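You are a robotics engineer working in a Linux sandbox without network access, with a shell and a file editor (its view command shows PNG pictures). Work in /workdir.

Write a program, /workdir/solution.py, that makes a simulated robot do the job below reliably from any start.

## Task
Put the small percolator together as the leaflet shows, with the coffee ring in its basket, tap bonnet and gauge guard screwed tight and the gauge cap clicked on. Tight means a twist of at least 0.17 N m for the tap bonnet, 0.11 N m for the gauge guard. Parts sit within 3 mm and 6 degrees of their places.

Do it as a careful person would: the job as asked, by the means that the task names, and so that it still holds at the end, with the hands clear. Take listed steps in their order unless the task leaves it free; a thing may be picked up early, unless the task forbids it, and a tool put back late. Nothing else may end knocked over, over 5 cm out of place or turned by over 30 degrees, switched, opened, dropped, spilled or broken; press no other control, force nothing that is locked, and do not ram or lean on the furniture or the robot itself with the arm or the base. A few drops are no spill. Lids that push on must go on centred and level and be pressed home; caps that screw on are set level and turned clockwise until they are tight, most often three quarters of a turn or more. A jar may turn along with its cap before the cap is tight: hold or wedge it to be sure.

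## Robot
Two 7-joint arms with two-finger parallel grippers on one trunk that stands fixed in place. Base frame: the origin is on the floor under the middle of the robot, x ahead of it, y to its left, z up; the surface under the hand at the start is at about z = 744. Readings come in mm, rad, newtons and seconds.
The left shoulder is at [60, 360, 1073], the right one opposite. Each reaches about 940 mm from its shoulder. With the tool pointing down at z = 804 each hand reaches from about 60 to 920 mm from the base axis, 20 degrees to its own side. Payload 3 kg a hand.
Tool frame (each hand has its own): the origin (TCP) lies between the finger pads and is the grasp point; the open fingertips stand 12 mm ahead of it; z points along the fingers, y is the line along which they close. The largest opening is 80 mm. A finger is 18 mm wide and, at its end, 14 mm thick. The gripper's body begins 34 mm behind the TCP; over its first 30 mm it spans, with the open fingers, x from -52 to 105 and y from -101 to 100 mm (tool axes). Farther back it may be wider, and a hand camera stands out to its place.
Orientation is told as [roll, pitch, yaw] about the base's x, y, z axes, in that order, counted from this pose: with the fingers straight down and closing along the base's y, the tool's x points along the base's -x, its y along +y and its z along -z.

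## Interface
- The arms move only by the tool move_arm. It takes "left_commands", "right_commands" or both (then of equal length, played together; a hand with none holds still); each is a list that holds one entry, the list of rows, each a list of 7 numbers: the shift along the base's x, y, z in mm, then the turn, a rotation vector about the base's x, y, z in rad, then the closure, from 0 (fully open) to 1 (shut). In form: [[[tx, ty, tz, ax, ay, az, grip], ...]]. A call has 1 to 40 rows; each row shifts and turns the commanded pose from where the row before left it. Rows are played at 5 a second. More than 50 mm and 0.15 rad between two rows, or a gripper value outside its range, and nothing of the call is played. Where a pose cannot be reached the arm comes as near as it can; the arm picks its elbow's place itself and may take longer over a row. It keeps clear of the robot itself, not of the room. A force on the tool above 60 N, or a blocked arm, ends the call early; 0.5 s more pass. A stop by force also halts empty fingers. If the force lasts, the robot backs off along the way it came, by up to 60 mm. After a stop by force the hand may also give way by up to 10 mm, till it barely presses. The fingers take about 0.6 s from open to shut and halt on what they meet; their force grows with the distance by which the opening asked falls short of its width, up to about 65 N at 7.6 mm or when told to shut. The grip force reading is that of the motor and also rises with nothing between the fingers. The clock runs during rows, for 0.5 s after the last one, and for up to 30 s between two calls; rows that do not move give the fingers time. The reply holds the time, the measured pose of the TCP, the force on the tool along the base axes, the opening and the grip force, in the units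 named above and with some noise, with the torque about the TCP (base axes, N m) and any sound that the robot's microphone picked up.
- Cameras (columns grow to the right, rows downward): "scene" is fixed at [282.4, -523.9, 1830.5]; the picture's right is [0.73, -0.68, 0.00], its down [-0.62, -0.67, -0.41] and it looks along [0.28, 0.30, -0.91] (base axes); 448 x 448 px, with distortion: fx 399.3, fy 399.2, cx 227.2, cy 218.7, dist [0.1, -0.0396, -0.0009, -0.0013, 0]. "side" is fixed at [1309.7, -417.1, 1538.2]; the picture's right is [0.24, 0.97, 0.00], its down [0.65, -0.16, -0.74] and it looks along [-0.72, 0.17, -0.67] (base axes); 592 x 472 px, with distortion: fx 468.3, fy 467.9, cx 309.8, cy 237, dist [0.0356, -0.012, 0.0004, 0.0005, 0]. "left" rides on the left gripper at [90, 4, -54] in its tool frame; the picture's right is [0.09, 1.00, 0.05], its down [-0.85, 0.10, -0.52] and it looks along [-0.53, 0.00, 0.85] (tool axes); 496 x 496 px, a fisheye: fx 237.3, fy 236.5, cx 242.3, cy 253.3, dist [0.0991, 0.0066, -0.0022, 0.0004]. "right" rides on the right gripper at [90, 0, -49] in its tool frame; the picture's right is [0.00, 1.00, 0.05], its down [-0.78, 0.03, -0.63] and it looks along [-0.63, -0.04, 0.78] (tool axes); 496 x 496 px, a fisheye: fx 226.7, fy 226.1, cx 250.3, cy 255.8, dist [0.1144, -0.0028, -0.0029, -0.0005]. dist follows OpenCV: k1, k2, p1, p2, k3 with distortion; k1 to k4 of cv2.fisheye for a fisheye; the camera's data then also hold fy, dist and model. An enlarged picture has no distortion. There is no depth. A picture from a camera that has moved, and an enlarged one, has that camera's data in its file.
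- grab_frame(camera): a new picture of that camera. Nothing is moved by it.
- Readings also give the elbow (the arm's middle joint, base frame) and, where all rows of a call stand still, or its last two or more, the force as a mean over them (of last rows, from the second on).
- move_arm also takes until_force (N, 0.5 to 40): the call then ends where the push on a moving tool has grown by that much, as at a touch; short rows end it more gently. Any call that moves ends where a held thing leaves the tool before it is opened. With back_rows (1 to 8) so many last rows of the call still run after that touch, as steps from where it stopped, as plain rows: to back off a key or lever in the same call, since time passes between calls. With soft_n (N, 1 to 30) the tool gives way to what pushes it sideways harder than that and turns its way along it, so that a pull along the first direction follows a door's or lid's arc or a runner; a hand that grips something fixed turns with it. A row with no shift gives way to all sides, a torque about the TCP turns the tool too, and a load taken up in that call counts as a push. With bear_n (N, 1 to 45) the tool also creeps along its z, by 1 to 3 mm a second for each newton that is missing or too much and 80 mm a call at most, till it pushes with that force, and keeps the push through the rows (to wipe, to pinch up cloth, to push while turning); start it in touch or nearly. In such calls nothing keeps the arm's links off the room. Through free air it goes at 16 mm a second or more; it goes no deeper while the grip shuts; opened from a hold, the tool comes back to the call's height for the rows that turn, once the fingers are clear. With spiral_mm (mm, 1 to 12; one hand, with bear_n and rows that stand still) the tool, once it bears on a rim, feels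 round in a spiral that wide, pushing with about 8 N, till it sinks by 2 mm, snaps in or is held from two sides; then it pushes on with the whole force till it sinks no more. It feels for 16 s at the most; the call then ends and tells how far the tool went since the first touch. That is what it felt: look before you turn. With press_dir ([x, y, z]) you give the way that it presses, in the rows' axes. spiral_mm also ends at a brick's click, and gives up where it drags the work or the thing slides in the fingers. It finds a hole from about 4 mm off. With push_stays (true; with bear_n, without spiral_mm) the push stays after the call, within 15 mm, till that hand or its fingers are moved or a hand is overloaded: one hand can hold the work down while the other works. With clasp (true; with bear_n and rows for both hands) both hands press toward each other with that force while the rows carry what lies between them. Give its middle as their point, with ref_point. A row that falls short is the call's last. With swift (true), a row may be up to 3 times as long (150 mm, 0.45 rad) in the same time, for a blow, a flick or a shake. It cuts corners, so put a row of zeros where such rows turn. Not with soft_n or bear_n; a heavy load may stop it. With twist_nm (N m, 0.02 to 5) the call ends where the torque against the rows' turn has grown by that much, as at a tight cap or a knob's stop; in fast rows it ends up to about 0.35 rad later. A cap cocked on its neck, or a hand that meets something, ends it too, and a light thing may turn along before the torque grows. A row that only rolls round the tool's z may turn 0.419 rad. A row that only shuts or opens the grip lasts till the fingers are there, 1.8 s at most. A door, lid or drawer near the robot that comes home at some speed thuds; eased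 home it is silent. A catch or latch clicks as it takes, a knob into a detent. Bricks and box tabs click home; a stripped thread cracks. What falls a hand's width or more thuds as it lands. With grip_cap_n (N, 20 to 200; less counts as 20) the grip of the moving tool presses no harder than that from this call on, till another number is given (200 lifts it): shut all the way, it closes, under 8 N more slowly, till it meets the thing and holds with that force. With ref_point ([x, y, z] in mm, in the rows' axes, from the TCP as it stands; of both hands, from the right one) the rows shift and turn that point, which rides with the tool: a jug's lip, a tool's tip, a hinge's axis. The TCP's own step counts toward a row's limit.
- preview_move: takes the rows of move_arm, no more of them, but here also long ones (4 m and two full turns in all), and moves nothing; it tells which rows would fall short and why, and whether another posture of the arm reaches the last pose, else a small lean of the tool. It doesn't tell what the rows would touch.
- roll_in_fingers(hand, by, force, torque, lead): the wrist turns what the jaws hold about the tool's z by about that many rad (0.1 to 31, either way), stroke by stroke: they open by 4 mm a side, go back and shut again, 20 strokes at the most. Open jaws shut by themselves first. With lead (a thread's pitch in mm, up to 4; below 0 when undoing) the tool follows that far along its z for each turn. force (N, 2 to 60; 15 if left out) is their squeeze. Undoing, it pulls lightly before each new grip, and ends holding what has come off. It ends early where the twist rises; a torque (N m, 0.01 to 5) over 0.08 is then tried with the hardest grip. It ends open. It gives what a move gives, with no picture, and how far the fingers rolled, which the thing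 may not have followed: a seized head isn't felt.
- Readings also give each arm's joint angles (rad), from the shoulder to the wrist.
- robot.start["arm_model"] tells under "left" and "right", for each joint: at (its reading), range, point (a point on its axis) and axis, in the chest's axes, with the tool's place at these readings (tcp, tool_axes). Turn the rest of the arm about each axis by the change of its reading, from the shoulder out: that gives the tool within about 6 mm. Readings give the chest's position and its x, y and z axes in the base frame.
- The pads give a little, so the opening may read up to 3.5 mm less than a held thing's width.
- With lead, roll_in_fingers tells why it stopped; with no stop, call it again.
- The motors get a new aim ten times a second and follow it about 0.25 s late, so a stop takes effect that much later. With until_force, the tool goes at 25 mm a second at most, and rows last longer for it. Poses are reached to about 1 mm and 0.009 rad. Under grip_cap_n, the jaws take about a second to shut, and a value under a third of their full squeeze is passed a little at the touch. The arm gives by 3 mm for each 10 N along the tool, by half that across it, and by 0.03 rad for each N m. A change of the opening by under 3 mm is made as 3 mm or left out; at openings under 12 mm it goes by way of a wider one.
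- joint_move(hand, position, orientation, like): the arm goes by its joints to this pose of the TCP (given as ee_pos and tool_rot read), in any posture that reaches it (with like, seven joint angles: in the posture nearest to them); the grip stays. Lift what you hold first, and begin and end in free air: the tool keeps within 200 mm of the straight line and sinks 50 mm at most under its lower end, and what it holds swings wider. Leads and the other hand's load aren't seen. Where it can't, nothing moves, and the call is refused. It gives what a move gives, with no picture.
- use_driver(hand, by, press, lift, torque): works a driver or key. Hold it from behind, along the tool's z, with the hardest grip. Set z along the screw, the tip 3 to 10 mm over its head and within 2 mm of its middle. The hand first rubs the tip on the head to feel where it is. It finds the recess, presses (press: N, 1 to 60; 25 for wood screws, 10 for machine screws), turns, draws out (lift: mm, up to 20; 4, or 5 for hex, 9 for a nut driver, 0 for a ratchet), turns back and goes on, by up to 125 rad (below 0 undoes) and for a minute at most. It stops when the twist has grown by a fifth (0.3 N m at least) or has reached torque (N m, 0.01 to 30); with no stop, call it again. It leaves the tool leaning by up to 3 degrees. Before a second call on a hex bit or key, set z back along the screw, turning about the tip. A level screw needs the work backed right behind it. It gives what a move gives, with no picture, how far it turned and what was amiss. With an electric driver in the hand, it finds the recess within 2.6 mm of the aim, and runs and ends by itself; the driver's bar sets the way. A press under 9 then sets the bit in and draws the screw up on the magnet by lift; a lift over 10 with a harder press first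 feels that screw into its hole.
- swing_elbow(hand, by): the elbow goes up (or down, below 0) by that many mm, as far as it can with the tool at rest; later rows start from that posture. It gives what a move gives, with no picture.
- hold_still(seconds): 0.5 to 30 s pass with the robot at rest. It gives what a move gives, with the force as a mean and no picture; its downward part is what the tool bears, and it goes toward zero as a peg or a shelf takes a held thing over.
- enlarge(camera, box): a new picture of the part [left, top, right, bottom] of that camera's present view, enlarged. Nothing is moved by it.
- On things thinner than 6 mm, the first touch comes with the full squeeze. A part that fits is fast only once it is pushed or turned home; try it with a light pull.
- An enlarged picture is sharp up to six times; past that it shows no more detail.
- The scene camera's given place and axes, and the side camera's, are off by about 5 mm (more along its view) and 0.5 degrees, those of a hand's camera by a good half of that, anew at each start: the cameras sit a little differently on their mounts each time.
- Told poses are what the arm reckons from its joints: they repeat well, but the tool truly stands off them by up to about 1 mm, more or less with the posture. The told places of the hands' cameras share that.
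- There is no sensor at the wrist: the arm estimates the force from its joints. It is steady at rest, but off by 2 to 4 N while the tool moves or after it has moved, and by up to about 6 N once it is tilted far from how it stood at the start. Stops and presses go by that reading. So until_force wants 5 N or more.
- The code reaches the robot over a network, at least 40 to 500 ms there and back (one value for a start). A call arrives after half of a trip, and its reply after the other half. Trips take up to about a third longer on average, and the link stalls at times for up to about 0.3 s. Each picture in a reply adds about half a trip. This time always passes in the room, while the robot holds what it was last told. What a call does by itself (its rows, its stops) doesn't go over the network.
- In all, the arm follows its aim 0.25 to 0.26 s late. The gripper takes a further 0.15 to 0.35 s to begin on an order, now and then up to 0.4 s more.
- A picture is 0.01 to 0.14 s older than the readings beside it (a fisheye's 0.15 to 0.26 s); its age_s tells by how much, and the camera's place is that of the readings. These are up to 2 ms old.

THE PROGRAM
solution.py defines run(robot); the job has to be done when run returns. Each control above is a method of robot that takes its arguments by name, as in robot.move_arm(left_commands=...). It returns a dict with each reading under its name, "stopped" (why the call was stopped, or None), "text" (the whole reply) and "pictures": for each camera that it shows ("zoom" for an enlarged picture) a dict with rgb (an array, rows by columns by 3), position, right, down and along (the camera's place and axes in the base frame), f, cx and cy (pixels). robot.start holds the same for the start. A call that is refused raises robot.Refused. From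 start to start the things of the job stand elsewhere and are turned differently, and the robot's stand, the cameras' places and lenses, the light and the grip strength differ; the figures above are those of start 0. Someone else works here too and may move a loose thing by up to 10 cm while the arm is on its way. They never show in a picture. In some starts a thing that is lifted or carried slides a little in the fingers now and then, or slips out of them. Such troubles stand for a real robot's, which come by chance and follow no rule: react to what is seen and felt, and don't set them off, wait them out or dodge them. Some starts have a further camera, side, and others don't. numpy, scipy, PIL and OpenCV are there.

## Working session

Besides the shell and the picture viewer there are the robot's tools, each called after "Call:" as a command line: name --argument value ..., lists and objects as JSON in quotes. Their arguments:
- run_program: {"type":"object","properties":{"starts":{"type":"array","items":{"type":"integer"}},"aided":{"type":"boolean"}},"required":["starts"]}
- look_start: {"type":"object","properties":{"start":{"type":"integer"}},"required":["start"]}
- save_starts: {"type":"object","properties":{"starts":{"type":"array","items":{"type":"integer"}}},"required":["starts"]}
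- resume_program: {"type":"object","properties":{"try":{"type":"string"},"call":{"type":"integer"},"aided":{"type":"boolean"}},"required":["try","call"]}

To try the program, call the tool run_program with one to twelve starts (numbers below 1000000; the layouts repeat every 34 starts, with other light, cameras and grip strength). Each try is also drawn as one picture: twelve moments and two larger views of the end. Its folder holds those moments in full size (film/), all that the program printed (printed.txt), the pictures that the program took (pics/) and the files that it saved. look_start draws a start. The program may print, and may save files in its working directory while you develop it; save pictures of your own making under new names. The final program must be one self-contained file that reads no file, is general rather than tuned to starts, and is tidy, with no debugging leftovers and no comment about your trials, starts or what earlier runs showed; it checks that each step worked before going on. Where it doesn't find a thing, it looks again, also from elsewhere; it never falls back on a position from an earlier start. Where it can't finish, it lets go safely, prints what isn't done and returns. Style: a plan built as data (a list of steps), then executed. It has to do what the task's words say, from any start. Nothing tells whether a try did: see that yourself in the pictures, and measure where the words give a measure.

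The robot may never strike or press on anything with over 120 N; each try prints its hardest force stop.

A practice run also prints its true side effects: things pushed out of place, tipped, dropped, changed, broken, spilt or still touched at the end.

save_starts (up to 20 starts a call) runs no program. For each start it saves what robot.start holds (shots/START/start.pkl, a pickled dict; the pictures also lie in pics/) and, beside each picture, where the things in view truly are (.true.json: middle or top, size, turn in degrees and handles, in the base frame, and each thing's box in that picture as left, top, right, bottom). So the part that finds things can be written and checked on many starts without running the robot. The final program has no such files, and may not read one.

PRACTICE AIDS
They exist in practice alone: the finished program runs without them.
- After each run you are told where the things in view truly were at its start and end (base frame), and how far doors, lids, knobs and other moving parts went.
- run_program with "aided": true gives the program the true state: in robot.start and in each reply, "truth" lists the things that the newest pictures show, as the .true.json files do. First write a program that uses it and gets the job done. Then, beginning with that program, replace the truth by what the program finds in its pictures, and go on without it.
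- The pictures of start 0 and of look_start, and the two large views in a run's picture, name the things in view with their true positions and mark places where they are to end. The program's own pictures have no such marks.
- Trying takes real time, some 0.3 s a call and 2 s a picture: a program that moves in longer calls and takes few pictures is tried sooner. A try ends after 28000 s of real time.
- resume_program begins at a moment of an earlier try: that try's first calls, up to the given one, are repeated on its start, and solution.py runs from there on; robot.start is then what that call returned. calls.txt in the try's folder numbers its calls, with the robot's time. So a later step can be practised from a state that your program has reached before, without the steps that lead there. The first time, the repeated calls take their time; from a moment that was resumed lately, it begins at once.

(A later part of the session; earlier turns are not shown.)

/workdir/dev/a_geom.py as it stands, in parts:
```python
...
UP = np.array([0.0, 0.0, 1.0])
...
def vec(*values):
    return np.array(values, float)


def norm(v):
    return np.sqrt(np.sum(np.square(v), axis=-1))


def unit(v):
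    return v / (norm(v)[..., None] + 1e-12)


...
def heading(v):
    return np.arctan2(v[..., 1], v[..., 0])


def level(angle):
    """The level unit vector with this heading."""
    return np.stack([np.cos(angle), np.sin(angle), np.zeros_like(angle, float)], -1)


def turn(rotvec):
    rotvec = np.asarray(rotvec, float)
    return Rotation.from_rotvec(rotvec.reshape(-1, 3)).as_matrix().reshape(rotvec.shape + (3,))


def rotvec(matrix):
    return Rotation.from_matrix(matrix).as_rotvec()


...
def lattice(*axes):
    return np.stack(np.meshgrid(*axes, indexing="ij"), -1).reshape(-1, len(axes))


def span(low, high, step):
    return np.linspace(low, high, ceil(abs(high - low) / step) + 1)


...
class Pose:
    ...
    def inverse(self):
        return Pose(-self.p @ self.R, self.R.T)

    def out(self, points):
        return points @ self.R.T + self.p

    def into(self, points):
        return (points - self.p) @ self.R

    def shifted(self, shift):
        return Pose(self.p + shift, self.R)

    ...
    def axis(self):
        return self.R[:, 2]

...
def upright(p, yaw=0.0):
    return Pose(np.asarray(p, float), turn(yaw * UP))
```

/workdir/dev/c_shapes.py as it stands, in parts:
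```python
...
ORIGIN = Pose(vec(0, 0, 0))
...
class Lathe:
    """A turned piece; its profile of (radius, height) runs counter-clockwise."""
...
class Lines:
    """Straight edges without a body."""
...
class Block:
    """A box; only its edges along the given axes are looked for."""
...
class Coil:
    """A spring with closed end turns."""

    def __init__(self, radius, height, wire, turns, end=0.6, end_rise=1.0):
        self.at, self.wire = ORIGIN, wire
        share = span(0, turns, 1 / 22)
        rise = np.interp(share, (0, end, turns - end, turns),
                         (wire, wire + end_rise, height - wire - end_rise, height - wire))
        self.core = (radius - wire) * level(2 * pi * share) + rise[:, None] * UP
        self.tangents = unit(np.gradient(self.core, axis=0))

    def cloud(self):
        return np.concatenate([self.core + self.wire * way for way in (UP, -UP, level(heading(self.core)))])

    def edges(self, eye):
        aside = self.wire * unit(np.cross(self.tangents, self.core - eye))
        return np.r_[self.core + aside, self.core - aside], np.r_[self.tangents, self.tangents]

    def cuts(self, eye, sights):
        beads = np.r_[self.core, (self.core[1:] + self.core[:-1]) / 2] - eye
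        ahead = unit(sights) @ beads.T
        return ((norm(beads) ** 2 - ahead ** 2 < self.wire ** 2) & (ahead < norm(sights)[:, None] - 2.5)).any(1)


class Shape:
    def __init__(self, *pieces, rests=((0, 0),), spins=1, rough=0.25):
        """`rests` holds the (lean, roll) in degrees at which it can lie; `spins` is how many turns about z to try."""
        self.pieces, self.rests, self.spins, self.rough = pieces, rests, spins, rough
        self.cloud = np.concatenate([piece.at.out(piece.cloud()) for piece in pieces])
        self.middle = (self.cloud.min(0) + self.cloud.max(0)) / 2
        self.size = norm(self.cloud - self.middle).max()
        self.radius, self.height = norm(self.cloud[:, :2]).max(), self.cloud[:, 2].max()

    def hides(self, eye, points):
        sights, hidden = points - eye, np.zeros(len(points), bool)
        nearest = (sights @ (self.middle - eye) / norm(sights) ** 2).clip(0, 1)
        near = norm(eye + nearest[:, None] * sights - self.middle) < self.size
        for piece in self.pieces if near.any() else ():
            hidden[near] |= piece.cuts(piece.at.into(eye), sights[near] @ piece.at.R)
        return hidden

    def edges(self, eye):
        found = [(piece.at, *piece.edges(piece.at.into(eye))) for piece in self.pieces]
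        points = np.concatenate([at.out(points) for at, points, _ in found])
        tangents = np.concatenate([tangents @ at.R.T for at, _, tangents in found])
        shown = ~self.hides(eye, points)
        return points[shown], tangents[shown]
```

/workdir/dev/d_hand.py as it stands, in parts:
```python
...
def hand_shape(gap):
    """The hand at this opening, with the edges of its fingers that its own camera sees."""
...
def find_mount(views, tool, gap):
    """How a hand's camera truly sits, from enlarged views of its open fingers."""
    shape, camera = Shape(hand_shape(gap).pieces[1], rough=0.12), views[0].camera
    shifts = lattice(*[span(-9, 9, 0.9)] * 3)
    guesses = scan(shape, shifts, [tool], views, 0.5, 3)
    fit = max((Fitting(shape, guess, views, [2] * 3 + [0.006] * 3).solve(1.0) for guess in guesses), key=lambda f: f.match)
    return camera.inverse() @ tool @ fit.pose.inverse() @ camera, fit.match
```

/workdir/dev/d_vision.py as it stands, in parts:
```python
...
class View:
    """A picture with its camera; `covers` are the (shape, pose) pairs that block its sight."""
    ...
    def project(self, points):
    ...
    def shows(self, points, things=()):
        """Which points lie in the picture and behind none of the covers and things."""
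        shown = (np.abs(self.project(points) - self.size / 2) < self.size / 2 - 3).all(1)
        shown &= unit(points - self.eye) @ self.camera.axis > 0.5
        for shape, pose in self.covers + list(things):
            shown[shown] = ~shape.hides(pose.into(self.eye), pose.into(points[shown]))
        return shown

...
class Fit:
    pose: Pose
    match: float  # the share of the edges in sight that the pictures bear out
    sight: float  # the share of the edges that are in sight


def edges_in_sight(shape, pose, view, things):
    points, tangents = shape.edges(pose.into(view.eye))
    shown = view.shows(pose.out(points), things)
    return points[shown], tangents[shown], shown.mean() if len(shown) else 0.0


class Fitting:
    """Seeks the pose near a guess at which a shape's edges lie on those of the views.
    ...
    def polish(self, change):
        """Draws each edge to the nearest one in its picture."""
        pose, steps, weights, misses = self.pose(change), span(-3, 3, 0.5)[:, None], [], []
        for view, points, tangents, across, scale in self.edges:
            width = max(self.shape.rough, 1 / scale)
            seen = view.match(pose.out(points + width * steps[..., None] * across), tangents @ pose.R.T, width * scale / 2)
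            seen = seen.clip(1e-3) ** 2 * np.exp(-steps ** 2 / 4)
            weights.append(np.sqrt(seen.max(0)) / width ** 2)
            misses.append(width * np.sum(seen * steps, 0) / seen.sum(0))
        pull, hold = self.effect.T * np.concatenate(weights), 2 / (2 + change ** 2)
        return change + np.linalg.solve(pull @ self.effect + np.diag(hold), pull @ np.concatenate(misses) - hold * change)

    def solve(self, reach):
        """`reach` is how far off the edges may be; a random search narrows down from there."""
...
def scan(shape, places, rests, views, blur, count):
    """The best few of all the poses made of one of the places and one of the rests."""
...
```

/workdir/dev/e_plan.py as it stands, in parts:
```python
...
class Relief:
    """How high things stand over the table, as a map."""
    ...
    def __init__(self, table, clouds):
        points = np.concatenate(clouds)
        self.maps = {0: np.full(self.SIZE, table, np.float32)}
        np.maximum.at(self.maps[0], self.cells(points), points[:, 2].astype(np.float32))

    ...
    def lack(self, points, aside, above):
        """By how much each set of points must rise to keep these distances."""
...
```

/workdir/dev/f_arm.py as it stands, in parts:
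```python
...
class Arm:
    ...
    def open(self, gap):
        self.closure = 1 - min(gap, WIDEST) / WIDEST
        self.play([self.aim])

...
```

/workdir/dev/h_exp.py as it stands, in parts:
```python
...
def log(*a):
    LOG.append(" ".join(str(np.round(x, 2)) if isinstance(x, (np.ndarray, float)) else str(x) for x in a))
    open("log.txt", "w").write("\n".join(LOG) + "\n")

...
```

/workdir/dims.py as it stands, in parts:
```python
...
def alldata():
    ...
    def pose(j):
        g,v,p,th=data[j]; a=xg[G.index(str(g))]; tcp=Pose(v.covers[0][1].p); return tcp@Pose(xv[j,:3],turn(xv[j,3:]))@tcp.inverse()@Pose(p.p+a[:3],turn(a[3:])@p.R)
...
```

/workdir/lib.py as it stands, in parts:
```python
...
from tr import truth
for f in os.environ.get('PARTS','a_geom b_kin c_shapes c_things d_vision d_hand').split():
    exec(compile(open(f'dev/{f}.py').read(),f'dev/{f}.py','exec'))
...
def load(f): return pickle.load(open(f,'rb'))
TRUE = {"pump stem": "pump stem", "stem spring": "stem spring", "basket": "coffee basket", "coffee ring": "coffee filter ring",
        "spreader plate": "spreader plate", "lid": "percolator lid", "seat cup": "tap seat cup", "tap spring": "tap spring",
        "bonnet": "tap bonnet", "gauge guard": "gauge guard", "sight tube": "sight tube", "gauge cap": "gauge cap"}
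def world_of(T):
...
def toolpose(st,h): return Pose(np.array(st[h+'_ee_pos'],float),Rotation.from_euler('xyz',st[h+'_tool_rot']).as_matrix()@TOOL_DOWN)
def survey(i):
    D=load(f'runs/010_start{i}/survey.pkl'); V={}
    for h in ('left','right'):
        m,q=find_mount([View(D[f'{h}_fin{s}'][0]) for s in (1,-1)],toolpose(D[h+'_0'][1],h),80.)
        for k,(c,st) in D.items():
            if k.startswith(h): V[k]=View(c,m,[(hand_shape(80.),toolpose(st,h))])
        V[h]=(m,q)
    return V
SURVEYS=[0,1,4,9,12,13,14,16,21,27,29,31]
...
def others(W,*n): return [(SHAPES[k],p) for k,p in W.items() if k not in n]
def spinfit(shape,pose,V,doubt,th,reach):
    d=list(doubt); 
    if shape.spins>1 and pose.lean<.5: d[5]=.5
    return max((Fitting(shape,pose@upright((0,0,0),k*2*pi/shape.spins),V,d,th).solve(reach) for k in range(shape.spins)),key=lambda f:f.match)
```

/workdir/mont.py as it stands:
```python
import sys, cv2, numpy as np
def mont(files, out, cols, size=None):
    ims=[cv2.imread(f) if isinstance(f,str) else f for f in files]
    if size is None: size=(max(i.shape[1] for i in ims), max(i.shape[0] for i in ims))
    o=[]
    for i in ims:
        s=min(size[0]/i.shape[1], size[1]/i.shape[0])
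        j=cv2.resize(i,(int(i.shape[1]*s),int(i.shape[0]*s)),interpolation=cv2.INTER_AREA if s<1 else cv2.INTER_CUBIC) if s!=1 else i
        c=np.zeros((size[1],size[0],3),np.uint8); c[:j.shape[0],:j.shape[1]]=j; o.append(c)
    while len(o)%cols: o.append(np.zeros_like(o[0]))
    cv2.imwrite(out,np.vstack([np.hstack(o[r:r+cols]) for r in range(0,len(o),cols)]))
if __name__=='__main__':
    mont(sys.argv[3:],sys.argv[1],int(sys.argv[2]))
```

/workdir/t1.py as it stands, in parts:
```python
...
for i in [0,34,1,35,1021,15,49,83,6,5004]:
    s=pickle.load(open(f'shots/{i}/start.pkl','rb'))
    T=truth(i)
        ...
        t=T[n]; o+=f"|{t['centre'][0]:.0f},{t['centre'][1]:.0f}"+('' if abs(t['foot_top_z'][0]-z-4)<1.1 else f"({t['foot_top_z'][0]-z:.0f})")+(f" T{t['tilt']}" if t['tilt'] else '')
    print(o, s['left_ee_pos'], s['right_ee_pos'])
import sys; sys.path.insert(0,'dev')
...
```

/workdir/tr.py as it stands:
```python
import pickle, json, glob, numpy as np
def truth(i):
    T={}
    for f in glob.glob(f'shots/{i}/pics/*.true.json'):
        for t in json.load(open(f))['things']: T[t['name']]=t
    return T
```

View /workdir/v/m.png

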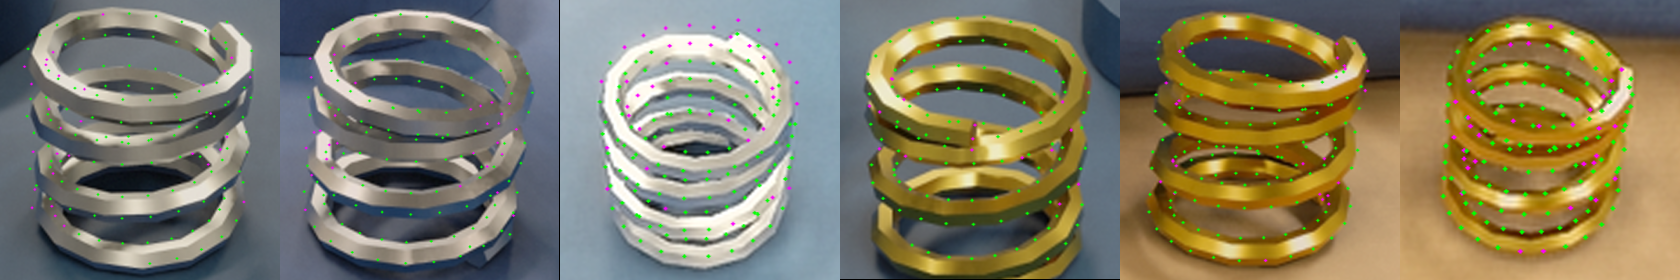

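```bash
cd /workdir && export OMP_NUM_THREADS=1 OPENBLAS_NUM_THREADS=1 && python - <<'E'
s=open('dev/c_shapes.py').read()
a=s.index('    """A spring with closed'); b=s.index('        self.tangents = unit(np.gradient')
s=s[:a]+'''    """A spring of four turns with flat ends."""

    def __init__(self, radius, height, wire):
        self.at, self.wire = ORIGIN, wire
        turns = span(0, 4, 1 / 24)
        rise = np.interp(turns, (0.65, 3.35), (wire, height - wire))
        self.core = radius * level(2 * pi * turns) + rise[:, None] * UP
'''+s[b:]
open('dev/c_shapes.py','w').write(s)
E
cat > dev/c_things.py <<'E'
def pipe(toward, height, radius, length):
    """A pipe that leaves the pot's wall."""
    axes = turn(heading(toward) * UP) @ turn(vec(0, pi / 2, 0))
    return Lathe([(0, 0), (radius, 0), (radius, length), (0, length)], Pose(84 * unit(toward) + height * UP, axes))


def holder(x, y, inner, top):
    return Lathe([(inner, TRAY_FLOOR), (inner + 3.2, TRAY_FLOOR), (inner + 3.2, top), (inner, top)], Pose(vec(x, y, 0)))


def tray(*holders):
    pieces = [Block((-135, -135, 0), (135, 135, TRAY_FLOOR - 0.1))]
    for side in np.arange(4) * pi / 2:
        pieces += [Lines([((139, -122, 10.5), (139, 122, 10.5))], 5, upright(AXIS, side)),
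                   Block((134, -127, 0), (138.5, 127, 10.4), upright(AXIS, side)),
                   Block((184, -12, 0), (190, 12, 10.4), upright(AXIS, side + pi / 4))]
    return Shape(*pieces, *holders, rough=0.6)


def leaflet():
    sheet = Pose(vec(0, 0, 1.5), turn(vec(0, rad(29), 0)))
    rules = ([((-1.1, y, 8), (-1.1, y, 270)) for y in (-122, -41, 41, 122)]
             + [((-1.1, -203, z), (-1.1, 203, z)) for z in (8, 97, 184, 270)])
    return Shape(Block((-1, -210, 0), (1, 210, 297), sheet, "yz"), Lines(rules, 8, sheet),
                 Block((4, -205, 10), (12, 205, 303), sheet), rough=1.5)


TRAY_FLOOR, RIM = 4.0, 225.0
AXIS, TAP, GAUGE = vec(0, 0, 0), vec(130.7, 0, 0), 119 * level(rad(50))
STANDS, LIES = (0, 0), (90, 0)
POT, TRAYS = "percolator", ("basket tray", "lid tray")
SHAPES = {
    POT: Shape(
        Lathe([(0, 5), (86.2, 5), (86.2, 55.6), (85.2, 55.7), (85.2, 223), (83, 223.2), (83, 58), (26, 58), (26, 72),
               (22.7, 72), (19.7, 65.5), (19.7, 61), (0, 61)]),
        Block((-25, 86, 188), (25, 112, 195), sharp="xy"), Block((-25, -112, 188), (25, -86, 195), sharp="xy"),
        Lathe([(0, 45.5), (5.7, 45.5), (7.4, 67.5), (12.8, 67.5), (12.8, 73.5), (0, 73.5)], Pose(TAP)),
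        Lathe([(9.4, 73.5), (12.8, 73.5), (12.8, 97.4), (10.7, 97.4), (9.4, 96.1)], Pose(TAP)),
        Lathe([(0, 62.8), (11.8, 62.8), (11.8, 81), (7.45, 81), (7.45, 88.3), (0, 88.3)], Pose(GAUGE)),
        pipe(TAP, 78, 6.9, 37), pipe(GAUGE, 69.5, 5.3, 28), rough=0.3),
    "basket tray": tray(holder(90, -85, 20.4, 10.3), holder(-50, 100, 10.2, 10)),
    "lid tray": tray(holder(99.5, 99.5, 12.1, 24), holder(29.5, 99.5, 7.6, 24)),
    "leaflet": leaflet(),
    "pump stem": Shape(
        Lathe([(0, 0), (19.4, 0), (19.4, 1.3), (5, 7), (5, 68.6), (9, 68.6), (9, 71), (5, 71), (5, 148.3),
               (3.6, 149.7), (0, 149.7)]), rests=(STANDS, (95, 0))),
    "stem spring": Shape(Coil(8.05, 15.8, 0.9), rests=(STANDS, LIES), spins=6),
    "basket": Shape(Lathe([(5.4, 0), (66, 0), (66, 41.7), (63.2, 41.7), (63.2, 1.5), (9, 1.5), (9, 47.9), (5.4, 47.9)]),
                    rough=0.3),
    "coffee ring": Shape(Lathe([(20, 2), (26, 0), (41, 0), (47, 2.5), (52.4, 8.5), (47.5, 15.3), (41, 18.3), (26, 18.3),
                                (20.2, 16.2), (17, 13), (15.3, 9)]), rough=0.4),
    "spreader plate": Shape(Lathe([(9.8, 0), (68.2, 0), (68.2, 1.3), (13.5, 1.3), (13.5, 15.3), (9.8, 15.3)]), rough=0.3),
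    "lid": Shape(Lathe([(0, 0), (81, 0), (81, 7.5), (87.8, 7.5), (87.8, 10.1), (8.5, 25), (8.5, 32.2), (16.3, 32.2),
                        (16.3, 44), (14, 46.5), (0, 46.5)]), rough=0.3),
    "seat cup": Shape(Lathe([(0, 0), (6, 0), (9, 3.7), (9, 15.8), (4, 15.8), (4, 36.8), (3.2, 37.8), (0, 37.8)]),
                      rests=(STANDS, LIES)),
    "tap spring": Shape(Coil(6.75, 13.8, 0.8), rests=(STANDS, LIES), spins=6),
    "bonnet": Shape(
        Lathe([(0, 21), (13.5, 21), (13.5, 0), (17.6, 0), (17.6, 9), (17, 9), (17, 24.7), (13, 28.8), (0, 28.8)]),
        Block((-9.5, -3.7, 28.8), (9.5, 3.7, 54.8), sharp="xyz"), rests=(STANDS, (92, 0), (103, 90)), spins=6),
    "gauge guard": Shape(Lathe([(7.8, 0), (10.85, 0), (10.85, 124.6), (8.7, 124.6), (7.8, 123.6)]), rests=(STANDS, LIES)),
    "sight tube": Shape(Lathe([(0, 0), (6.5, 0), (6.5, 125), (5.7, 126.3), (0, 126.3)]), rests=(STANDS, LIES)),
    "gauge cap": Shape(Lathe([(0, 18), (11, 18), (11, 0), (14.85, 0), (14.85, 8.1), (14.75, 8.1), (14.75, 19.7),
                              (12, 23.8), (0, 23.8)]), rests=(STANDS, LIES)),
}


E
cat > t17.py <<'E'
from dims import *
A=alldata()
for n in list(TRUE)+['tap','gauge','axis']:
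    E=[];M=[]; t=time.time()
    for i,name,z,W,h in A:
        m=n if n in SHAPES else POT
        if name!=n or W[m].lean>.2: continue
        g=W[m].shifted(vec(*RANDOM.normal(size=2)*1.5,0))
        fit=spinfit(SHAPES[m],g,[z],[2.5,2.5,.6,0.002,0.002,.02],others(W,m),3)
        c=SHAPES[m].middle if n in SHAPES else {'tap':TAP+90*UP,'gauge':GAUGE+90*UP}.get(n,200*UP)
        e=fit.pose.out(c)-W[m].out(c); a=heading(W[m].out(c)-z.eye); E.append(e@turn(a*UP)); M.append(fit.match)
    print('%-15s'%n,len(M),'match min %.2f mean %.2f'%(min(M),np.mean(M)),'err',np.mean(E,0),np.std(E,0),np.abs(E).max(0),'%.2fs'%((time.time()-t)/len(M)))
E
python t17.py
```

```text
pump stem       9 match min 0.62 mean 0.70 err [ 0.37 -0.5  -0.11] [0.49 0.81 0.38] [0.93 2.19 0.72] 0.07s
stem spring     7 match min 0.61 mean 0.72 err [ 1.29 -0.01 -1.46] [0.63 0.19 1.19] [1.94 0.23 3.72] 0.20s
basket          10 match min 0.64 mean 0.70 err [ 0.13 -0.26 -0.07] [0.4  0.36 0.27] [0.91 0.97 0.45] 0.07s
coffee ring     10 match min 0.60 mean 0.78 err [ 0.42 -0.01  0.17] [0.91 0.3  0.35] [2.96 0.47 0.75] 0.07s
spreader plate  10 match min 0.73 mean 0.78 err [ 0.19 -0.15  0.05] [0.32 0.56 0.4 ] [0.6  1.3  0.77] 0.06s
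lid             10 match min 0.64 mean 0.77 err [-0.63 -0.15 -0.13] [1.02 0.5  0.46] [1.88 0.98 1.07] 0.06s
seat cup        13 match min 0.80 mean 0.90 err [-0.26 -0.14 -0.05] [0.56 0.57 0.3 ] [1.25 1.36 0.52] 0.09s
tap spring      11 match min 0.61 mean 0.73 err [ 1.82 -0.16 -1.61] [0.84 0.55 0.85] [2.75 1.51 3.54] 0.19s
bonnet          9 match min 0.56 mean 0.67 err [-0.49 -0.13 -0.28] [0.57 0.58 0.33] [1.16 1.23 0.7 ] 0.16s
gauge guard     13 match min 0.30 mean 0.79 err [-0.39  0.18 -0.37] [1.17 0.69 0.69] [2.09 1.27 1.74] 0.08s
sight tube      11 match min 0.76 mean 0.81 err [-1.17 -0.14  0.46] [0.51 0.34 0.64] [1.79 0.76 1.66] 0.07s
gauge cap       9 match min 0.00 mean 0.84 err [-0.08  0.35 -0.19] [0.8  1.27 0.26] [1.85 3.74 0.67] 0.08s
tap             14 match min 0.58 mean 0.77 err [-1.24 -0.53  0.84] [0.52 0.62 0.46] [2.24 1.39 1.81] 0.08s
gauge           4 match min 0.61 mean 0.68 err [-1.2   0.01  0.35] [0.46 1.66 0.44] [1.93 2.44 0.99] 0.08s
axis            19 match min 0.42 mean 0.67 err [-0.88 -0.69 -0.87] [0.86 0.94 0.41] [2.36 2.14 1.69] 0.07s
```

```bash
cd /workdir && export OMP_NUM_THREADS=1 OPENBLAS_NUM_THREADS=1 && sed -i 's|weights.append(np.sqrt(seen.max(0)) / width \*\* 2)|weights.append(0.15 * np.sqrt(seen.max(0)) / width ** 2)|' dev/d_vision.py && sed -i 's/Coil(8.05, /Coil(7.93, /; s/Coil(6.75, /Coil(6.62, /' dev/c_things.py && sed -i 's/\[2\] \* 3 + \[0.006\] \* 3/[4] * 3 + [0.014] * 3/' dev/d_hand.py && python t17.py && cat > t18.py <<'E'
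from lib import *
def standing(yaws): return [upright(AXIS,a) for a in yaws]
def ground(x,y,z,step): return lattice(span(*x,step),span(*y,step),[z])
for i in list(range(36))+[49,83,1021,5004]:
    st=load(f'shots/{i}/start.pkl'); W=world_of(truth(i)); t=time.time()
    cov=[(hand_shape(80.),toolpose(st,h)) for h in('left','right')]
    V=[View(c,ORIGIN,cov) for k,c in st['pictures'].items()]
    S=SHAPES[POT]; body=Shape(S.pieces[0])
    g=scan(body,ground((300,1000),(-650,450),740,8),standing([0]),V,7,3)
    g=[h for p in g for h in scan(S,p.p+ground((-8,8),(-8,8),0,8),standing(np.arange(48)*pi/24),V,5,2)]
    f=sorted((Fitting(S,p,V,[8,8,10,0,0,.1]).solve(12) for p in g),key=lambda f:-f.match)
    out='%d %s pot %.2f %.2f %s %.0f'%(i,len(V),f[0].match,f[1].match,f[0].pose.p-W[POT].p if POT in W else '',np.degrees(rotvec(f[0].pose.R@W[POT].R.T)[2]))
    print(out,'%.1fs'%(time.time()-t),st['left_ee_pos'],st['right_ee_pos'])
    if i>14: break
E
python t18.py
```

```text
pump stem       9 match min 0.62 mean 0.68 err [ 0.69 -0.5  -0.3 ] [0.64 0.82 0.2 ] [1.44 2.2  0.66] 0.07s
stem spring     7 match min 0.69 mean 0.75 err [-0.02 -0.04 -0.17] [0.29 0.21 0.19] [0.42 0.37 0.5 ] 0.21s
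basket          10 match min 0.61 mean 0.69 err [ 0.16 -0.27 -0.07] [0.4  0.36 0.23] [0.92 0.99 0.39] 0.08s
coffee ring     10 match min 0.56 mean 0.75 err [ 0.38 -0.01  0.26] [0.96 0.29 0.34] [3.08 0.46 0.82] 0.08s
spreader plate  10 match min 0.73 mean 0.78 err [ 0.19 -0.16  0.04] [0.35 0.56 0.36] [0.67 1.3  0.74] 0.07s
lid             10 match min 0.64 mean 0.76 err [-0.67 -0.17 -0.12] [0.77 0.49 0.38] [1.6  0.98 0.86] 0.06s
seat cup        13 match min 0.80 mean 0.90 err [-0.28 -0.14 -0.02] [0.64 0.57 0.19] [1.46 1.36 0.38] 0.09s
tap spring      11 match min 0.61 mean 0.76 err [ 0.26 -0.14 -0.2 ] [0.56 0.51 0.14] [1.5  1.46 0.46] 0.20s
bonnet          9 match min 0.57 mean 0.67 err [-0.56 -0.1  -0.17] [0.55 0.57 0.25] [1.37 1.23 0.48] 0.16s
gauge guard     13 match min 0.26 mean 0.76 err [-0.67  0.2  -0.19] [0.68 0.67 0.37] [1.57 1.25 0.84] 0.08s
sight tube      11 match min 0.76 mean 0.80 err [-0.96 -0.13  0.27] [0.54 0.35 0.38] [1.58 0.76 0.89] 0.08s
gauge cap       9 match min 0.00 mean 0.83 err [-0.11  0.35 -0.13] [0.8  1.26 0.18] [1.86 3.74 0.46] 0.08s
tap             14 match min 0.55 mean 0.76 err [-1.08 -0.53  0.52] [0.56 0.62 0.33] [2.08 1.38 1.16] 0.09s
gauge           4 match min 0.55 mean 0.65 err [-0.95 -0.05 -0.53] [0.43 1.61 0.8 ] [1.5  2.35 1.8 ] 0.09s
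axis            19 match min 0.42 mean 0.66 err [-1.15 -0.62 -0.31] [0.83 0.93 0.18] [2.42 2.31 0.81] 0.07s
0 4 pot 0.49 0.48 [-2.84  1.45  0.78] 0 3.2s [603.2, 145.9, 1044.0] [548.8, -399.1, 1028.3]
1 4 pot 0.46 0.38 [-2.88 -1.06  0.5 ] -1 3.1s [534.9, 288.4, 1098.9] [611.0, -297.5, 1109.0]
2 4 pot 0.31 0.31 [ 3.91 -3.92 -0.95] -1 3.1s [518.7, 459.4, 1020.0] [624.8, 24.1, 1043.3]
3 4 pot 0.52 0.52 [ 1.02 -0.07 -2.17] -0 2.9s [425.8, 565.7, 1091.9] [520.1, -316.7, 1136.2]
4 4 pot 0.37 0.37 [-0.88 -3.12  2.83] -1 2.9s [537.0, 247.4, 1086.8] [599.2, -225.0, 1044.9]
5 4 pot 0.31 0.25 [-2.81  3.05  5.3 ] -1 3.0s [541.7, 218.9, 1044.9] [621.2, -277.1, 1064.3]
6 4 pot 0.31 0.21 [ 0.8  -0.76 -4.72] 0 2.8s [563.6, 302.1, 1129.8] [634.1, -208.7, 1049.3]
7 4 pot 0.46 0.44 [-4.2  -0.72  1.59] -1 3.1s [408.0, 45.3, 1075.6] [540.0, -386.9, 1049.5]
8 4 pot 0.31 0.26 [-3.97 -2.55  2.96] -180 3.1s [557.7, 292.0, 1053.5] [612.6, -165.6, 1107.3]
9 4 pot 0.44 0.40 [-0.49  0.71  3.77] 0 3.2s [406.9, 54.6, 1098.9] [497.8, -486.0, 1019.6]
10 4 pot 0.42 0.39 [-0.49 -0.46  0.2 ] -179 2.9s [506.9, 165.1, 1072.1] [558.9, -282.6, 1077.5]
11 4 pot 0.46 0.45 [-2.68 -1.59  2.63] 1 3.0s [686.3, 111.9, 1089.2] [505.4, -402.7, 1121.4]
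12 4 pot 0.46 0.38 [ 0.73 -0.33  2.93] 1 2.8s [518.7, 234.6, 1095.2] [501.0, -150.9, 1042.7]
13 4 pot 0.46 0.42 [-2.42  1.45 -0.64] 0 3.1s [498.7, 221.4, 1026.1] [516.0, -154.2, 1104.9]
14 4 pot 0.53 0.43 [ 0.09 -1.34  0.01] -0 2.8s [534.1, 336.9, 1135.1] [516.8, -113.3, 1098.5]
15 4 pot 0.49 0.44 [-1.82 -3.14 -0.02] -0 3.1s [471.8, 307.8, 1093.3] [569.0, -99.4, 1112.9]
```

```bash
cd /workdir && export OMP_NUM_THREADS=1 OPENBLAS_NUM_THREADS=1 && cat > dev/g_scene.py <<'E'
# ---------------------------------------------------------------- what stands where

class Scene:
    def __init__(self, table):
        self.table, self.poses, self.seated = table, {}, []

    def things(self, *without):
        return [(SHAPES[name], pose) for name, pose in self.poses.items() if name not in without]

    def relief(self, *without):
        return Relief(self.table, [pose.out(shape.cloud) for shape, pose in self.things(*without)])

    def note(self, name, pose):
        """Parts that sit in the pot go with it."""
        for part in self.seated if name == POT else ():
            self.poses[part] = pose @ self.poses[POT].inverse() @ self.poses[part]
        self.poses[name] = pose

    def off_trays(self, points):
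        """How far each point lies outside the nearest tray."""
        return np.min([np.full(len(points), np.inf)] + [np.abs(self.poses[name].into(points)[:, :2]).max(1) - 138
                                                        for name in TRAYS if name in self.poses], 0)

    def ground(self, middle, radius, step):
        """Points on the table and the trays' floors."""
        points = lattice(*[span(-radius, radius, step)] * 2, [0])
        points = points[norm(points) <= radius] + vec(*middle[:2], self.table)
        return points + np.multiply.outer(self.off_trays(points) < 0, TRAY_FLOOR * UP)

    def fit(self, name, guess, views, reach, spin=False):
        """Fits a thing that rests on the table or a tray."""
        shape = SHAPES[name]
        if guess.lean > 0.3:
            doubt, turns = (reach, reach, 1.5, 0.08, 0.08, 0.15), 1
        else:
            swing = 0.3 if shape.spins > 1 else reach / 150 * (len(shape.pieces) > 1)
            doubt, turns = (reach, reach, 0.4, 0.001, 0.001, swing), shape.spins if spin else 1
        return best_of(Fitting(shape, guess @ upright(AXIS, 2 * pi * k / turns), views, doubt, self.things(name)).solve(reach)
                       for k in range(turns))

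    def guesses(self, name, views, middle, radius, rests, count):
        """Where in this circle the thing may be, by these views."""
        shape = SHAPES[name]
        step = 0.75 * np.sqrt(shape.size)
        places = self.ground(middle, radius, step)
        if shape.size > 100:
            places[:, 2] = self.table
        poses = []
        for lean, roll in np.radians(rests):
            axes = turn(vec(0, lean, 0)) @ turn(roll * UP)
            foot = -axes @ shape.middle * (1, 1, 0) - (shape.cloud @ axes[2]).min() * UP if lean else AXIS
            yaws = np.arange(0, 2 * pi, 1.6 * step / shape.size) if lean else shape.yaws
            poses += [upright(AXIS, yaw) @ Pose(foot, axes) for yaw in yaws]
        if shape.size < 100:
            places = places[self.relief(name, *TRAYS).lack(places[:, None], 6, 0) < 0.5]
            places = places[views[0].shows(places + poses[0].out(shape.middle), self.things(name, *TRAYS))]
        return scan(shape, places, poses, views, 0.6 * step, count)


E
python - <<'E'
s=open('dev/c_shapes.py').read()
s=s.replace("rests=((0, 0),), spins=1, rough=0.25):","lying=(), yaws=(0.0,), spins=1, rough=0.25):").replace("self.pieces, self.rests, self.spins, self.rough = pieces, rests, spins, rough","self.pieces, self.lying, self.yaws, self.spins, self.rough = pieces, lying, yaws, spins, rough")
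s=s.replace('''        """`rests` holds the (lean, roll) in degrees at which it can lie; `spins` is how many turns about z to try."""
''','').replace('''class Shape:
''','''class Shape:
    """A thing made of pieces.

    lying: the (lean, roll) in degrees at which it can rest besides upright;
    yaws: the headings at which it is sought upright; spins: how many turns about z a fit tries;
    rough: how far its true edges may lie off these."""

''')
open('dev/c_shapes.py','w').write(s)
s=open('dev/c_things.py').read()
s=s.replace("rests=(STANDS, LIES)","lying=FLAT").replace("rests=(STANDS, (95, 0))","lying=[(95, 0)]").replace("rests=(STANDS, (92, 0), (103, 90))","lying=[(92, 0), (103, 90)]").replace("STANDS, LIES = (0, 0), (90, 0)","STANDING, FLAT = [(0, 0)], [(90, 0)]")
s=s.replace("*holders, rough=0.6","*holders, yaws=span(-0.75, 0.75, 0.07), rough=0.6").replace("sheet), rough=1.5","sheet), yaws=span(-0.8, 0.8, 0.06), rough=1.5").replace("5.3, 28), rough","5.3, 28), yaws=np.arange(36) * pi / 18, rough")
open('dev/c_things.py','w').write(s)
s=open('dev/d_vision.py').read()
s=s.replace('''def edges_in_sight(''','''def best_of(fits):
    return max(fits, key=lambda fit: fit.match, default=Fit(ORIGIN, 0.0, 0.0))


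def edges_in_sight(''')
open('dev/d_vision.py','w').write(s)
s=open('dev/d_hand.py').read()
s=s.replace("max((Fitting","best_of(Fitting").replace("for guess in guesses), key=lambda f: f.match)","for guess in guesses)")
open('dev/d_hand.py','w').write(s)
s=open('dev/e_plan.py').read()
s=s.replace("points = np.concatenate(clouds)","points = np.concatenate([np.zeros((1, 3)), *clouds])")
open('dev/e_plan.py','w').write(s)
E
sed -i "s/d_vision d_hand'/d_vision d_hand e_plan g_scene'/" lib.py
cat > t19.py <<'E'
from lib import *
for i in SURVEYS[int(sys.argv[1])::2]:
    V=survey(i); W=world_of(truth(i)); S=Scene(W[POT].p[2]); S.note(POT,W[POT]); out=[]
    st=load(f'shots/{i}/start.pkl'); fixed=[View(st['pictures']['scene'])]; H=[V['left_0'],V['right_0']]
    t=time.time()
    g=S.guesses('lid tray',H+fixed,vec(600,-100),620,STANDING,6); f=sorted((S.fit('lid tray',p,H,12) for p in g),key=lambda f:-f.match)
    two=[f[0],next(x for x in f if norm(x.pose.p-f[0].pose.p)>270)]; rest=max([x.match for x in f if min(norm(x.pose.p-y.pose.p) for y in two)>10]+[0])
    for n,x in zip(TRAYS,sorted(two,key=lambda f:-f.pose.p[1])):
        S.note(n,x.pose); out.append('%s %.2f/%.2f %s'%(n[:3],x.match,rest,'%.1f'%norm(x.pose.p-W[n].p) if n in W else '?'))
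    out.append('%.1fs'%(time.time()-t)); t=time.time(); H+=[V['left_1']]
    g=S.guesses('leaflet',H+fixed,vec(850,100),480,STANDING,8); f=[S.fit('leaflet',p,H,14) for p in g]; x=best_of(f); S.note('leaflet',x.pose)
    out.append('leaf %.2f/%.2f #%d %s %.1fs'%(x.match,max([y.match for y in f if norm(y.pose.p-x.pose.p)>10]),[y is x for y in f].index(True),'%.1f'%norm(x.pose.p-W['leaflet'].p) if 'leaflet' in W else S.poses[TRAYS[0]].into(x.pose.p)[:2].round(),time.time()-t)); t=time.time()
    for n in sorted(TRUE,key=lambda n:-SHAPES[n].size):
        if n not in W: out.append(n+' ?'); continue
        h='right' if n in ("coffee ring", "lid", "gauge guard", "sight tube", "gauge cap") else 'left'; v=[V[h+'_1']]; sh=SHAPES[n]
        g=S.guesses(n,v,S.poses[TRAYS[h=='right']].p,290,STANDING if W[n].lean<.3 else sh.lying,5); f=[S.fit(n,p,v,5) for p in g]
        ok=[norm(x.pose.out(sh.middle)-W[n].out(sh.middle))<7 and x.pose.axis@W[n].axis>.9 for x in f]
        out.append('%s #%s %.2f/%.2f'%(n.split()[0][:2]+n.split()[-1][:3],ok.index(True) if any(ok) else 'NONE',max([x.match for x,k in zip(f,ok) if k]+[0]),max([x.match for x,k in zip(f,ok) if not k]+[0])))
        S.note(n,best_of(x for x,k in zip(f,ok) if k).pose if any(ok) else W[n])
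    print(i,' | '.join(out),'%.1fs'%(time.time()-t),flush=True)
E
(python t19.py 1 > v/o1.txt 2>&1 &); python t19.py 0; sleep 5; cat v/o1.txt
```

```text
0 bas 0.28/0.23 3.6 | lid 0.63/0.23 2.3 | 4.7s | leaf 0.36/0.17 #0 [277. -26.] 4.0s | lilid #0 0.87/0.19 | puste #0 0.58/0.21 | babas #1 0.55/0.36 | sppla #0 0.73/0.21 | situb #0 0.87/0.34 | gagua #0 0.58/0.35 | corin #0 0.86/0.21 | bobon #0 0.48/0.26 | secup #2 0.50/0.44 | gacap #1 0.56/0.61 | stspr #1 0.60/0.81 | taspr #2 0.29/0.70 2.5s
4 bas 0.26/0.15 1.8 | lid 0.47/0.15 1.7 | 4.5s | leaf 0.32/0.22 #0 [220.  94.] 4.2s | lilid #0 0.85/0.16 | puste #0 0.70/0.17 | babas #0 0.64/0.32 | sppla #0 0.73/0.16 | situb #0 0.89/0.50 | gagua #1 0.56/0.61 | corin #0 0.89/0.25 | bobon #NONE 0.00/0.28 | secup #1 0.41/0.47 | gacap #0 0.47/0.71 | stspr #1 0.57/0.73 | taspr #1 0.22/0.50 4.8s
12 bas 0.31/0.17 2.8 | lid 0.49/0.17 ? | 4.6s | leaf 0.39/0.20 #0 [ 237. -116.] 3.8s | lilid #0 0.84/0.17 | puste #0 0.61/0.21 | babas #0 0.70/0.32 | sppla #0 0.78/0.17 | situb #0 0.88/0.41 | gagua #2 0.51/0.59 | corin #0 0.90/0.26 | bobon #0 0.37/0.39 | secup #0 0.67/0.50 | gacap #1 0.57/0.55 | stspr #1 0.67/0.71 | taspr #1 0.61/0.61 4.4s
14 bas 0.26/0.25 2.9 | lid 0.48/0.25 4.2 | 4.0s | leaf 0.31/0.19 #0 1.0 3.3s | lilid #0 0.82/0.19 | puste #0 0.54/0.22 | babas #0 0.63/0.36 | sppla #0 0.72/0.19 | situb #0 0.89/0.35 | gagua #1 0.54/0.36 | corin #0 0.90/0.17 | bobon #NONE 0.00/0.38 | secup #0 0.58/0.42 | gacap #1 0.67/0.74 | stspr #3 0.12/0.78 | taspr #1 0.46/0.71 4.6s
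21 bas 0.24/0.27 4.2 | lid 0.42/0.27 3.4 | 3.9s | leaf 0.45/0.29 #0 [ 280. -103.] 3.7s | lilid #0 0.78/0.37 | puste #0 0.58/0.20 | babas #0 0.71/0.34 | sppla #0 0.80/0.20 | situb #0 0.68/0.41 | gagua #0 0.63/0.35 | corin #0 0.87/0.54 | bobon #0 0.55/0.35 | secup #1 0.49/0.46 | gacap #1 0.65/0.62 | stspr #1 0.55/0.67 | taspr #1 0.37/0.40 2.3s
29 bas 0.25/0.22 4.2 | lid 0.49/0.22 3.6 | 4.2s | leaf 0.35/0.24 #0 [263. -15.] 3.6s | lilid #0 0.83/0.16 | puste #0 0.60/0.27 | babas #0 0.71/0.30 | sppla #0 0.74/0.14 | situb #0 0.88/0.45 | gagua #1 0.60/0.44 | corin #0 0.90/0.27 | bobon #NONE 0.00/0.46 | secup #0 0.64/0.48 | gacap #1 0.66/0.77 | stspr #1 0.57/0.66 | taspr #0 0.56/0.46 4.8s
1 bas 0.28/0.27 4.4 | lid 0.44/0.27 2.2 | 4.7s | leaf 0.34/0.21 #0 [285. -14.] 3.9s | lilid #0 0.84/0.20 | puste #0 0.68/0.33 | babas #0 0.66/0.35 | sppla #0 0.79/0.15 | situb #0 0.80/0.40 | gagua #0 0.63/0.40 | corin #0 0.88/0.18 | bobon #0 0.51/0.27 | secup #0 0.73/0.48 | gacap #0 0.70/0.63 | stspr #1 0.69/0.76 | taspr #4 0.43/0.59 2.5s
9 bas 0.29/0.18 5.0 | lid 0.42/0.18 4.0 | 4.4s | leaf 0.33/0.21 #0 [305.  42.] 3.8s | lilid #0 0.81/0.19 | puste #0 0.66/0.19 | babas #0 0.64/0.36 | sppla #0 0.75/0.13 | situb #0 0.83/0.46 | gagua #0 0.56/0.35 | corin #0 0.88/0.21 | bobon #NONE 0.00/0.40 | secup #0 0.52/0.46 | gacap #1 0.53/0.60 | stspr #2 0.51/0.71 | taspr #0 0.61/0.49 5.0s
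13 bas 0.31/0.20 2.2 | lid 0.47/0.20 ? | 4.6s | leaf 0.43/0.25 #0 1.7 3.7s | lilid #0 0.86/0.17 | puste #0 0.60/0.20 | babas #0 0.62/0.33 | sppla #0 0.76/0.18 | situb #0 0.88/0.49 | gagua #0 0.57/0.44 | corin #0 0.89/0.18 | bobon #NONE 0.00/0.31 | secup #2 0.37/0.45 | gacap #1 0.60/0.71 | stspr #1 0.48/0.75 | taspr #1 0.46/0.59 4.1s
16 bas 0.25/0.22 3.5 | lid 0.43/0.22 3.4 | 4.0s | leaf 0.28/0.18 #0 1.6 3.4s | lilid #0 0.77/0.13 | puste #0 0.61/0.29 | babas #0 0.63/0.31 | sppla #0 0.77/0.15 | situb #0 0.84/0.31 | gagua #0 0.56/0.40 | corin #0 0.89/0.17 | bobon #NONE 0.00/0.34 | secup #1 0.68/0.63 | gacap #1 0.49/0.66 | stspr #0 0.67/0.74 | taspr #2 0.47/0.75 4.2s
27 bas 0.29/0.21 3.1 | lid 0.52/0.21 3.7 | 4.2s | leaf 0.37/0.19 #0 [241. -26.] 3.6s | lilid #0 0.83/0.24 | puste #0 0.72/0.17 | babas #0 0.67/0.29 | sppla #0 0.78/0.16 | situb #0 0.81/0.38 | gagua #0 0.66/0.32 | corin #0 0.90/0.19 | bobon #0 0.62/0.25 | secup #0 0.68/0.43 | gacap #1 0.67/0.61 | stspr #1 0.52/0.62 | taspr #0 0.46/0.41 2.3s
31 bas 0.25/0.20 4.7 | lid 0.46/0.20 4.2 | 4.1s | leaf 0.29/0.18 #0 [251.  85.] 3.4s | lilid #0 0.87/0.18 | puste #0 0.64/0.25 | babas #1 0.63/0.34 | sppla #0 0.72/0.18 | situb #0 0.88/0.45 | gagua #0 0.68/0.32 | corin #0 0.89/0.27 | bobon #0 0.55/0.21 | secup #3 0.31/0.46 | gacap #1 0.65/0.60 | stspr #2 0.55/0.76 | taspr #1 0.56/0.63 2.3s
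```

```bash
cd /workdir && export OMP_NUM_THREADS=1 OPENBLAS_NUM_THREADS=1 && cat > t20.py <<'E'
from dims import *
from collections import defaultdict
ring=lambda r,z:r*level(np.arange(8)*pi/4)+z*UP
sq=lambda a:np.concatenate([upright(AXIS,k*pi/2).out(lattice([a],[-90,-30,30,90],[4])) for k in range(4)])
SP={'tray':('basket tray',sq(128)),'tray2':('lid tray',sq(128)),'table':('basket tray',sq(160)),'table2':('lid tray',sq(160)),'cup':('seat cup',ring(6.5,13)),'tab':('bonnet',lattice([-4,4],[0],[42,50])),'bonnet':('bonnet',ring(13,14)),
'guard':('gauge guard',lattice([0],[0],[30,110,115])),'tube':('sight tube',lattice([0],[0],[30,50,70,110])),'cap':('gauge cap',ring(8,23)),'gold':('tap spring',SHAPES['tap spring'].pieces[0].core[::4]),'silver':('stem spring',SHAPES['stem spring'].pieces[0].core[::4]),'ring':('coffee ring',ring(33,18)),'spreader':('spreader plate',ring(64,1))}
R=defaultdict(list)
def add(kind,v,W,only=None):
    for k,(n,p) in SP.items():
        if n not in W or (only and n!=only and 'tray' not in n): continue
        ps=W[n]
        if v.shows(ps.out(p),others(W,n)).mean()<.4: continue
        if 'tray' not in n: ps=Fitting(SHAPES[n],ps,[v],[2,2,.3,0,0,0],others(W,n)).solve(2).pose
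        q=ps.out(p); q=q[v.shows(q,others(W,n))]
        if not len(q): continue
        c=cv2.remap(v.rgb,v.project(q)[None],None,cv2.INTER_LINEAR)[0]+8.
        R[k,kind].append(np.median(np.c_[np.log((c[:,0]+c[:,1])/2/c[:,2]),np.log(c[:,0]/c[:,1]),np.log(c[:,0]/c[:,2]),c.max(1)-8,c.max(1)/np.percentile(v.rgb.max(2),75)],0))
for i in SURVEYS:
    V=survey(i); W=world_of(truth(i))
    for k,v in V.items():
        if 'fin' not in k and '_' in k: add('zoom' if k.count('_')==2 else 'frame',v,W)
for i,n,v,W,h in alldata(): add('zoom',v,W,n)
for k in sorted(R):
    a=np.percentile(R[k],[1,10,50,90,99],axis=0); print('%-8s %-5s %3d'%(*k,len(R[k])),'yel',a[:,0],'red',a[:,1],'r/b',a[::2,2],'val',a[::2,3].round(),a[::2,4])
E
python t20.py
```

```text
bonnet   frame  49 yel [-0.12 -0.05  0.04  0.16  0.46] red [-0.09 -0.04  0.04  0.21  0.58] r/b [-0.15  0.04  0.56] val [23. 50. 87.] [0.15 0.31 0.5 ]
bonnet   zoom   56 yel [-0.05 -0.02  0.02  0.17  0.39] red [-0.07 -0.03  0.05  0.16  0.56] r/b [-0.05  0.04  0.6 ] val [24. 48. 85.] [0.14 0.31 0.57]
cap      frame  45 yel [-0.07 -0.02  0.05  0.12  0.18] red [-0.1  -0.05  0.01  0.07  0.09] r/b [-0.11  0.05  0.22] val [118. 172. 251.] [0.58 0.89 1.25]
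cap      zoom   35 yel [-0.03 -0.    0.07  0.15  0.18] red [-0.06 -0.04 -0.01  0.06  0.1 ] r/b [-0.04  0.07  0.21] val [113. 174. 232.] [0.56 0.88 1.83]
cup      frame  52 yel [0.07 0.23 0.44 0.73 0.93] red [0.08 0.27 0.53 0.68 0.77] r/b [0.13 0.65 1.19] val [105. 167. 217.] [0.57 0.88 1.1 ]
cup      zoom   60 yel [0.24 0.5  0.65 0.94 1.44] red [0.29 0.48 0.7  0.92 0.96] r/b [0.38 0.93 1.75] val [123. 182. 232.] [0.73 1.   1.89]
gold     frame  53 yel [-0.17  0.19  0.52  0.88  1.05] red [-0.09  0.06  0.14  0.31  0.38] r/b [-0.21  0.58  1.21] val [ 59. 114. 191.] [0.34 0.61 0.97]
gold     zoom   53 yel [0.28 0.41 0.9  1.4  2.  ] red [0.08 0.1  0.22 0.41 0.44] r/b [0.33 1.   2.17] val [ 74. 109. 218.] [0.4  0.66 1.13]
guard    frame  40 yel [-0.2   0.01  0.12  0.28  0.4 ] red [-0.11 -0.    0.08  0.22  0.39] r/b [-0.25  0.16  0.51] val [ 19.  50. 200.] [0.15 0.28 0.86]
guard    zoom   37 yel [-0.15 -0.05  0.1   0.24  0.29] red [-0.09 -0.01  0.06  0.17  0.22] r/b [-0.19  0.14  0.36] val [ 23.  37. 134.] [0.13 0.21 0.68]
ring     frame  52 yel [0.01 0.03 0.1  0.16 0.17] red [-0.07 -0.02  0.02  0.08  0.09] r/b [-0.02  0.11  0.2 ] val [176. 227. 255.] [0.99 1.13 1.37]
ring     zoom   38 yel [0.02 0.04 0.12 0.21 0.37] red [-0.04 -0.03  0.01  0.1   0.12] r/b [0.01 0.13 0.43] val [184. 216. 255.] [0.96 1.09 1.28]
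silver   frame  58 yel [-0.2  -0.14 -0.07  0.02  0.08] red [-0.18 -0.13 -0.04  0.02  0.07] r/b [-0.3  -0.09  0.11] val [ 87. 138. 183.] [0.48 0.73 0.94]
silver   zoom   53 yel [-0.12 -0.07 -0.02  0.09  0.19] red [-0.09 -0.06 -0.02  0.06  0.11] r/b [-0.16 -0.02  0.24] val [ 91. 133. 192.] [0.5  0.79 1.18]
spreader frame  57 yel [-0.1  -0.03  0.03  0.08  0.11] red [-0.12 -0.07 -0.01  0.06  0.07] r/b [-0.15  0.02  0.13] val [102. 147. 207.] [0.51 0.77 1.15]
spreader zoom   71 yel [-0.05 -0.01  0.03  0.12  0.13] red [-0.07 -0.05  0.    0.05  0.1 ] r/b [-0.07  0.04  0.16] val [105. 150. 212.] [0.59 0.86 1.4 ]
tab      frame  50 yel [-0.01  0.28  0.68  1.22  1.95] red [-0.03  0.52  0.89  1.14  1.33] r/b [-0.    0.99  2.41] val [ 25. 164. 224.] [0.18 0.86 1.16]
tab      zoom   54 yel [0.01 0.5  0.69 1.28 1.44] red [-0.02  0.59  1.    1.15  1.51] r/b [0.04 1.07 1.84] val [ 37. 158. 226.] [0.26 0.95 1.4 ]
table    frame  52 yel [0.33 0.39 0.47 0.62 0.78] red [0.   0.05 0.14 0.28 0.34] r/b [0.36 0.56 0.83] val [154. 193. 232.] [0.86 1.   1.18]
table    zoom   50 yel [0.3  0.38 0.47 0.68 0.7 ] red [0.01 0.02 0.13 0.3  0.31] r/b [0.31 0.54 0.81] val [145. 183. 244.] [0.92 1.04 1.2 ]
table2   frame  41 yel [0.24 0.26 0.42 0.51 0.57] red [-0.01  0.03  0.12  0.26  0.31] r/b [0.26 0.49 0.65] val [166. 210. 255.] [0.88 1.03 1.27]
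table2   zoom   33 yel [0.23 0.33 0.46 0.56 0.67] red [0.01 0.06 0.15 0.23 0.32] r/b [0.25 0.52 0.76] val [172. 196. 255.] [0.83 1.01 1.38]
tray     frame  48 yel [-0.54 -0.52 -0.46 -0.32 -0.26] red [-0.55 -0.43 -0.29 -0.17 -0.15] r/b [-0.8  -0.61 -0.34] val [ 87. 122. 202.] [0.51 0.66 0.9 ]
tray     zoom   47 yel [-0.58 -0.53 -0.45 -0.31 -0.19] red [-0.45 -0.4  -0.3  -0.17 -0.1 ] r/b [-0.77 -0.63 -0.24] val [ 74. 122. 158.] [0.46 0.73 0.91]
tray2    frame  35 yel [-0.56 -0.54 -0.44 -0.26 -0.18] red [-0.47 -0.37 -0.27 -0.11 -0.06] r/b [-0.81 -0.59 -0.23] val [106. 127. 212.] [0.54 0.66 0.97]
tray2    zoom   25 yel [-0.6  -0.56 -0.47 -0.34 -0.27] red [-0.48 -0.41 -0.3  -0.19 -0.16] r/b [-0.86 -0.63 -0.38] val [101. 124. 187.] [0.49 0.65 0.82]
tube     frame  51 yel [-0.01  0.03  0.08  0.13  0.17] red [-0.09 -0.02  0.02  0.07  0.08] r/b [-0.06  0.09  0.2 ] val [142. 179. 255.] [0.76 0.92 1.1 ]
tube     zoom   38 yel [-0.02 -0.01  0.07  0.18  0.23] red [-0.06 -0.05  0.02  0.08  0.15] r/b [-0.04  0.07  0.29] val [139. 181. 252.] [0.72 0.94 1.19]
```

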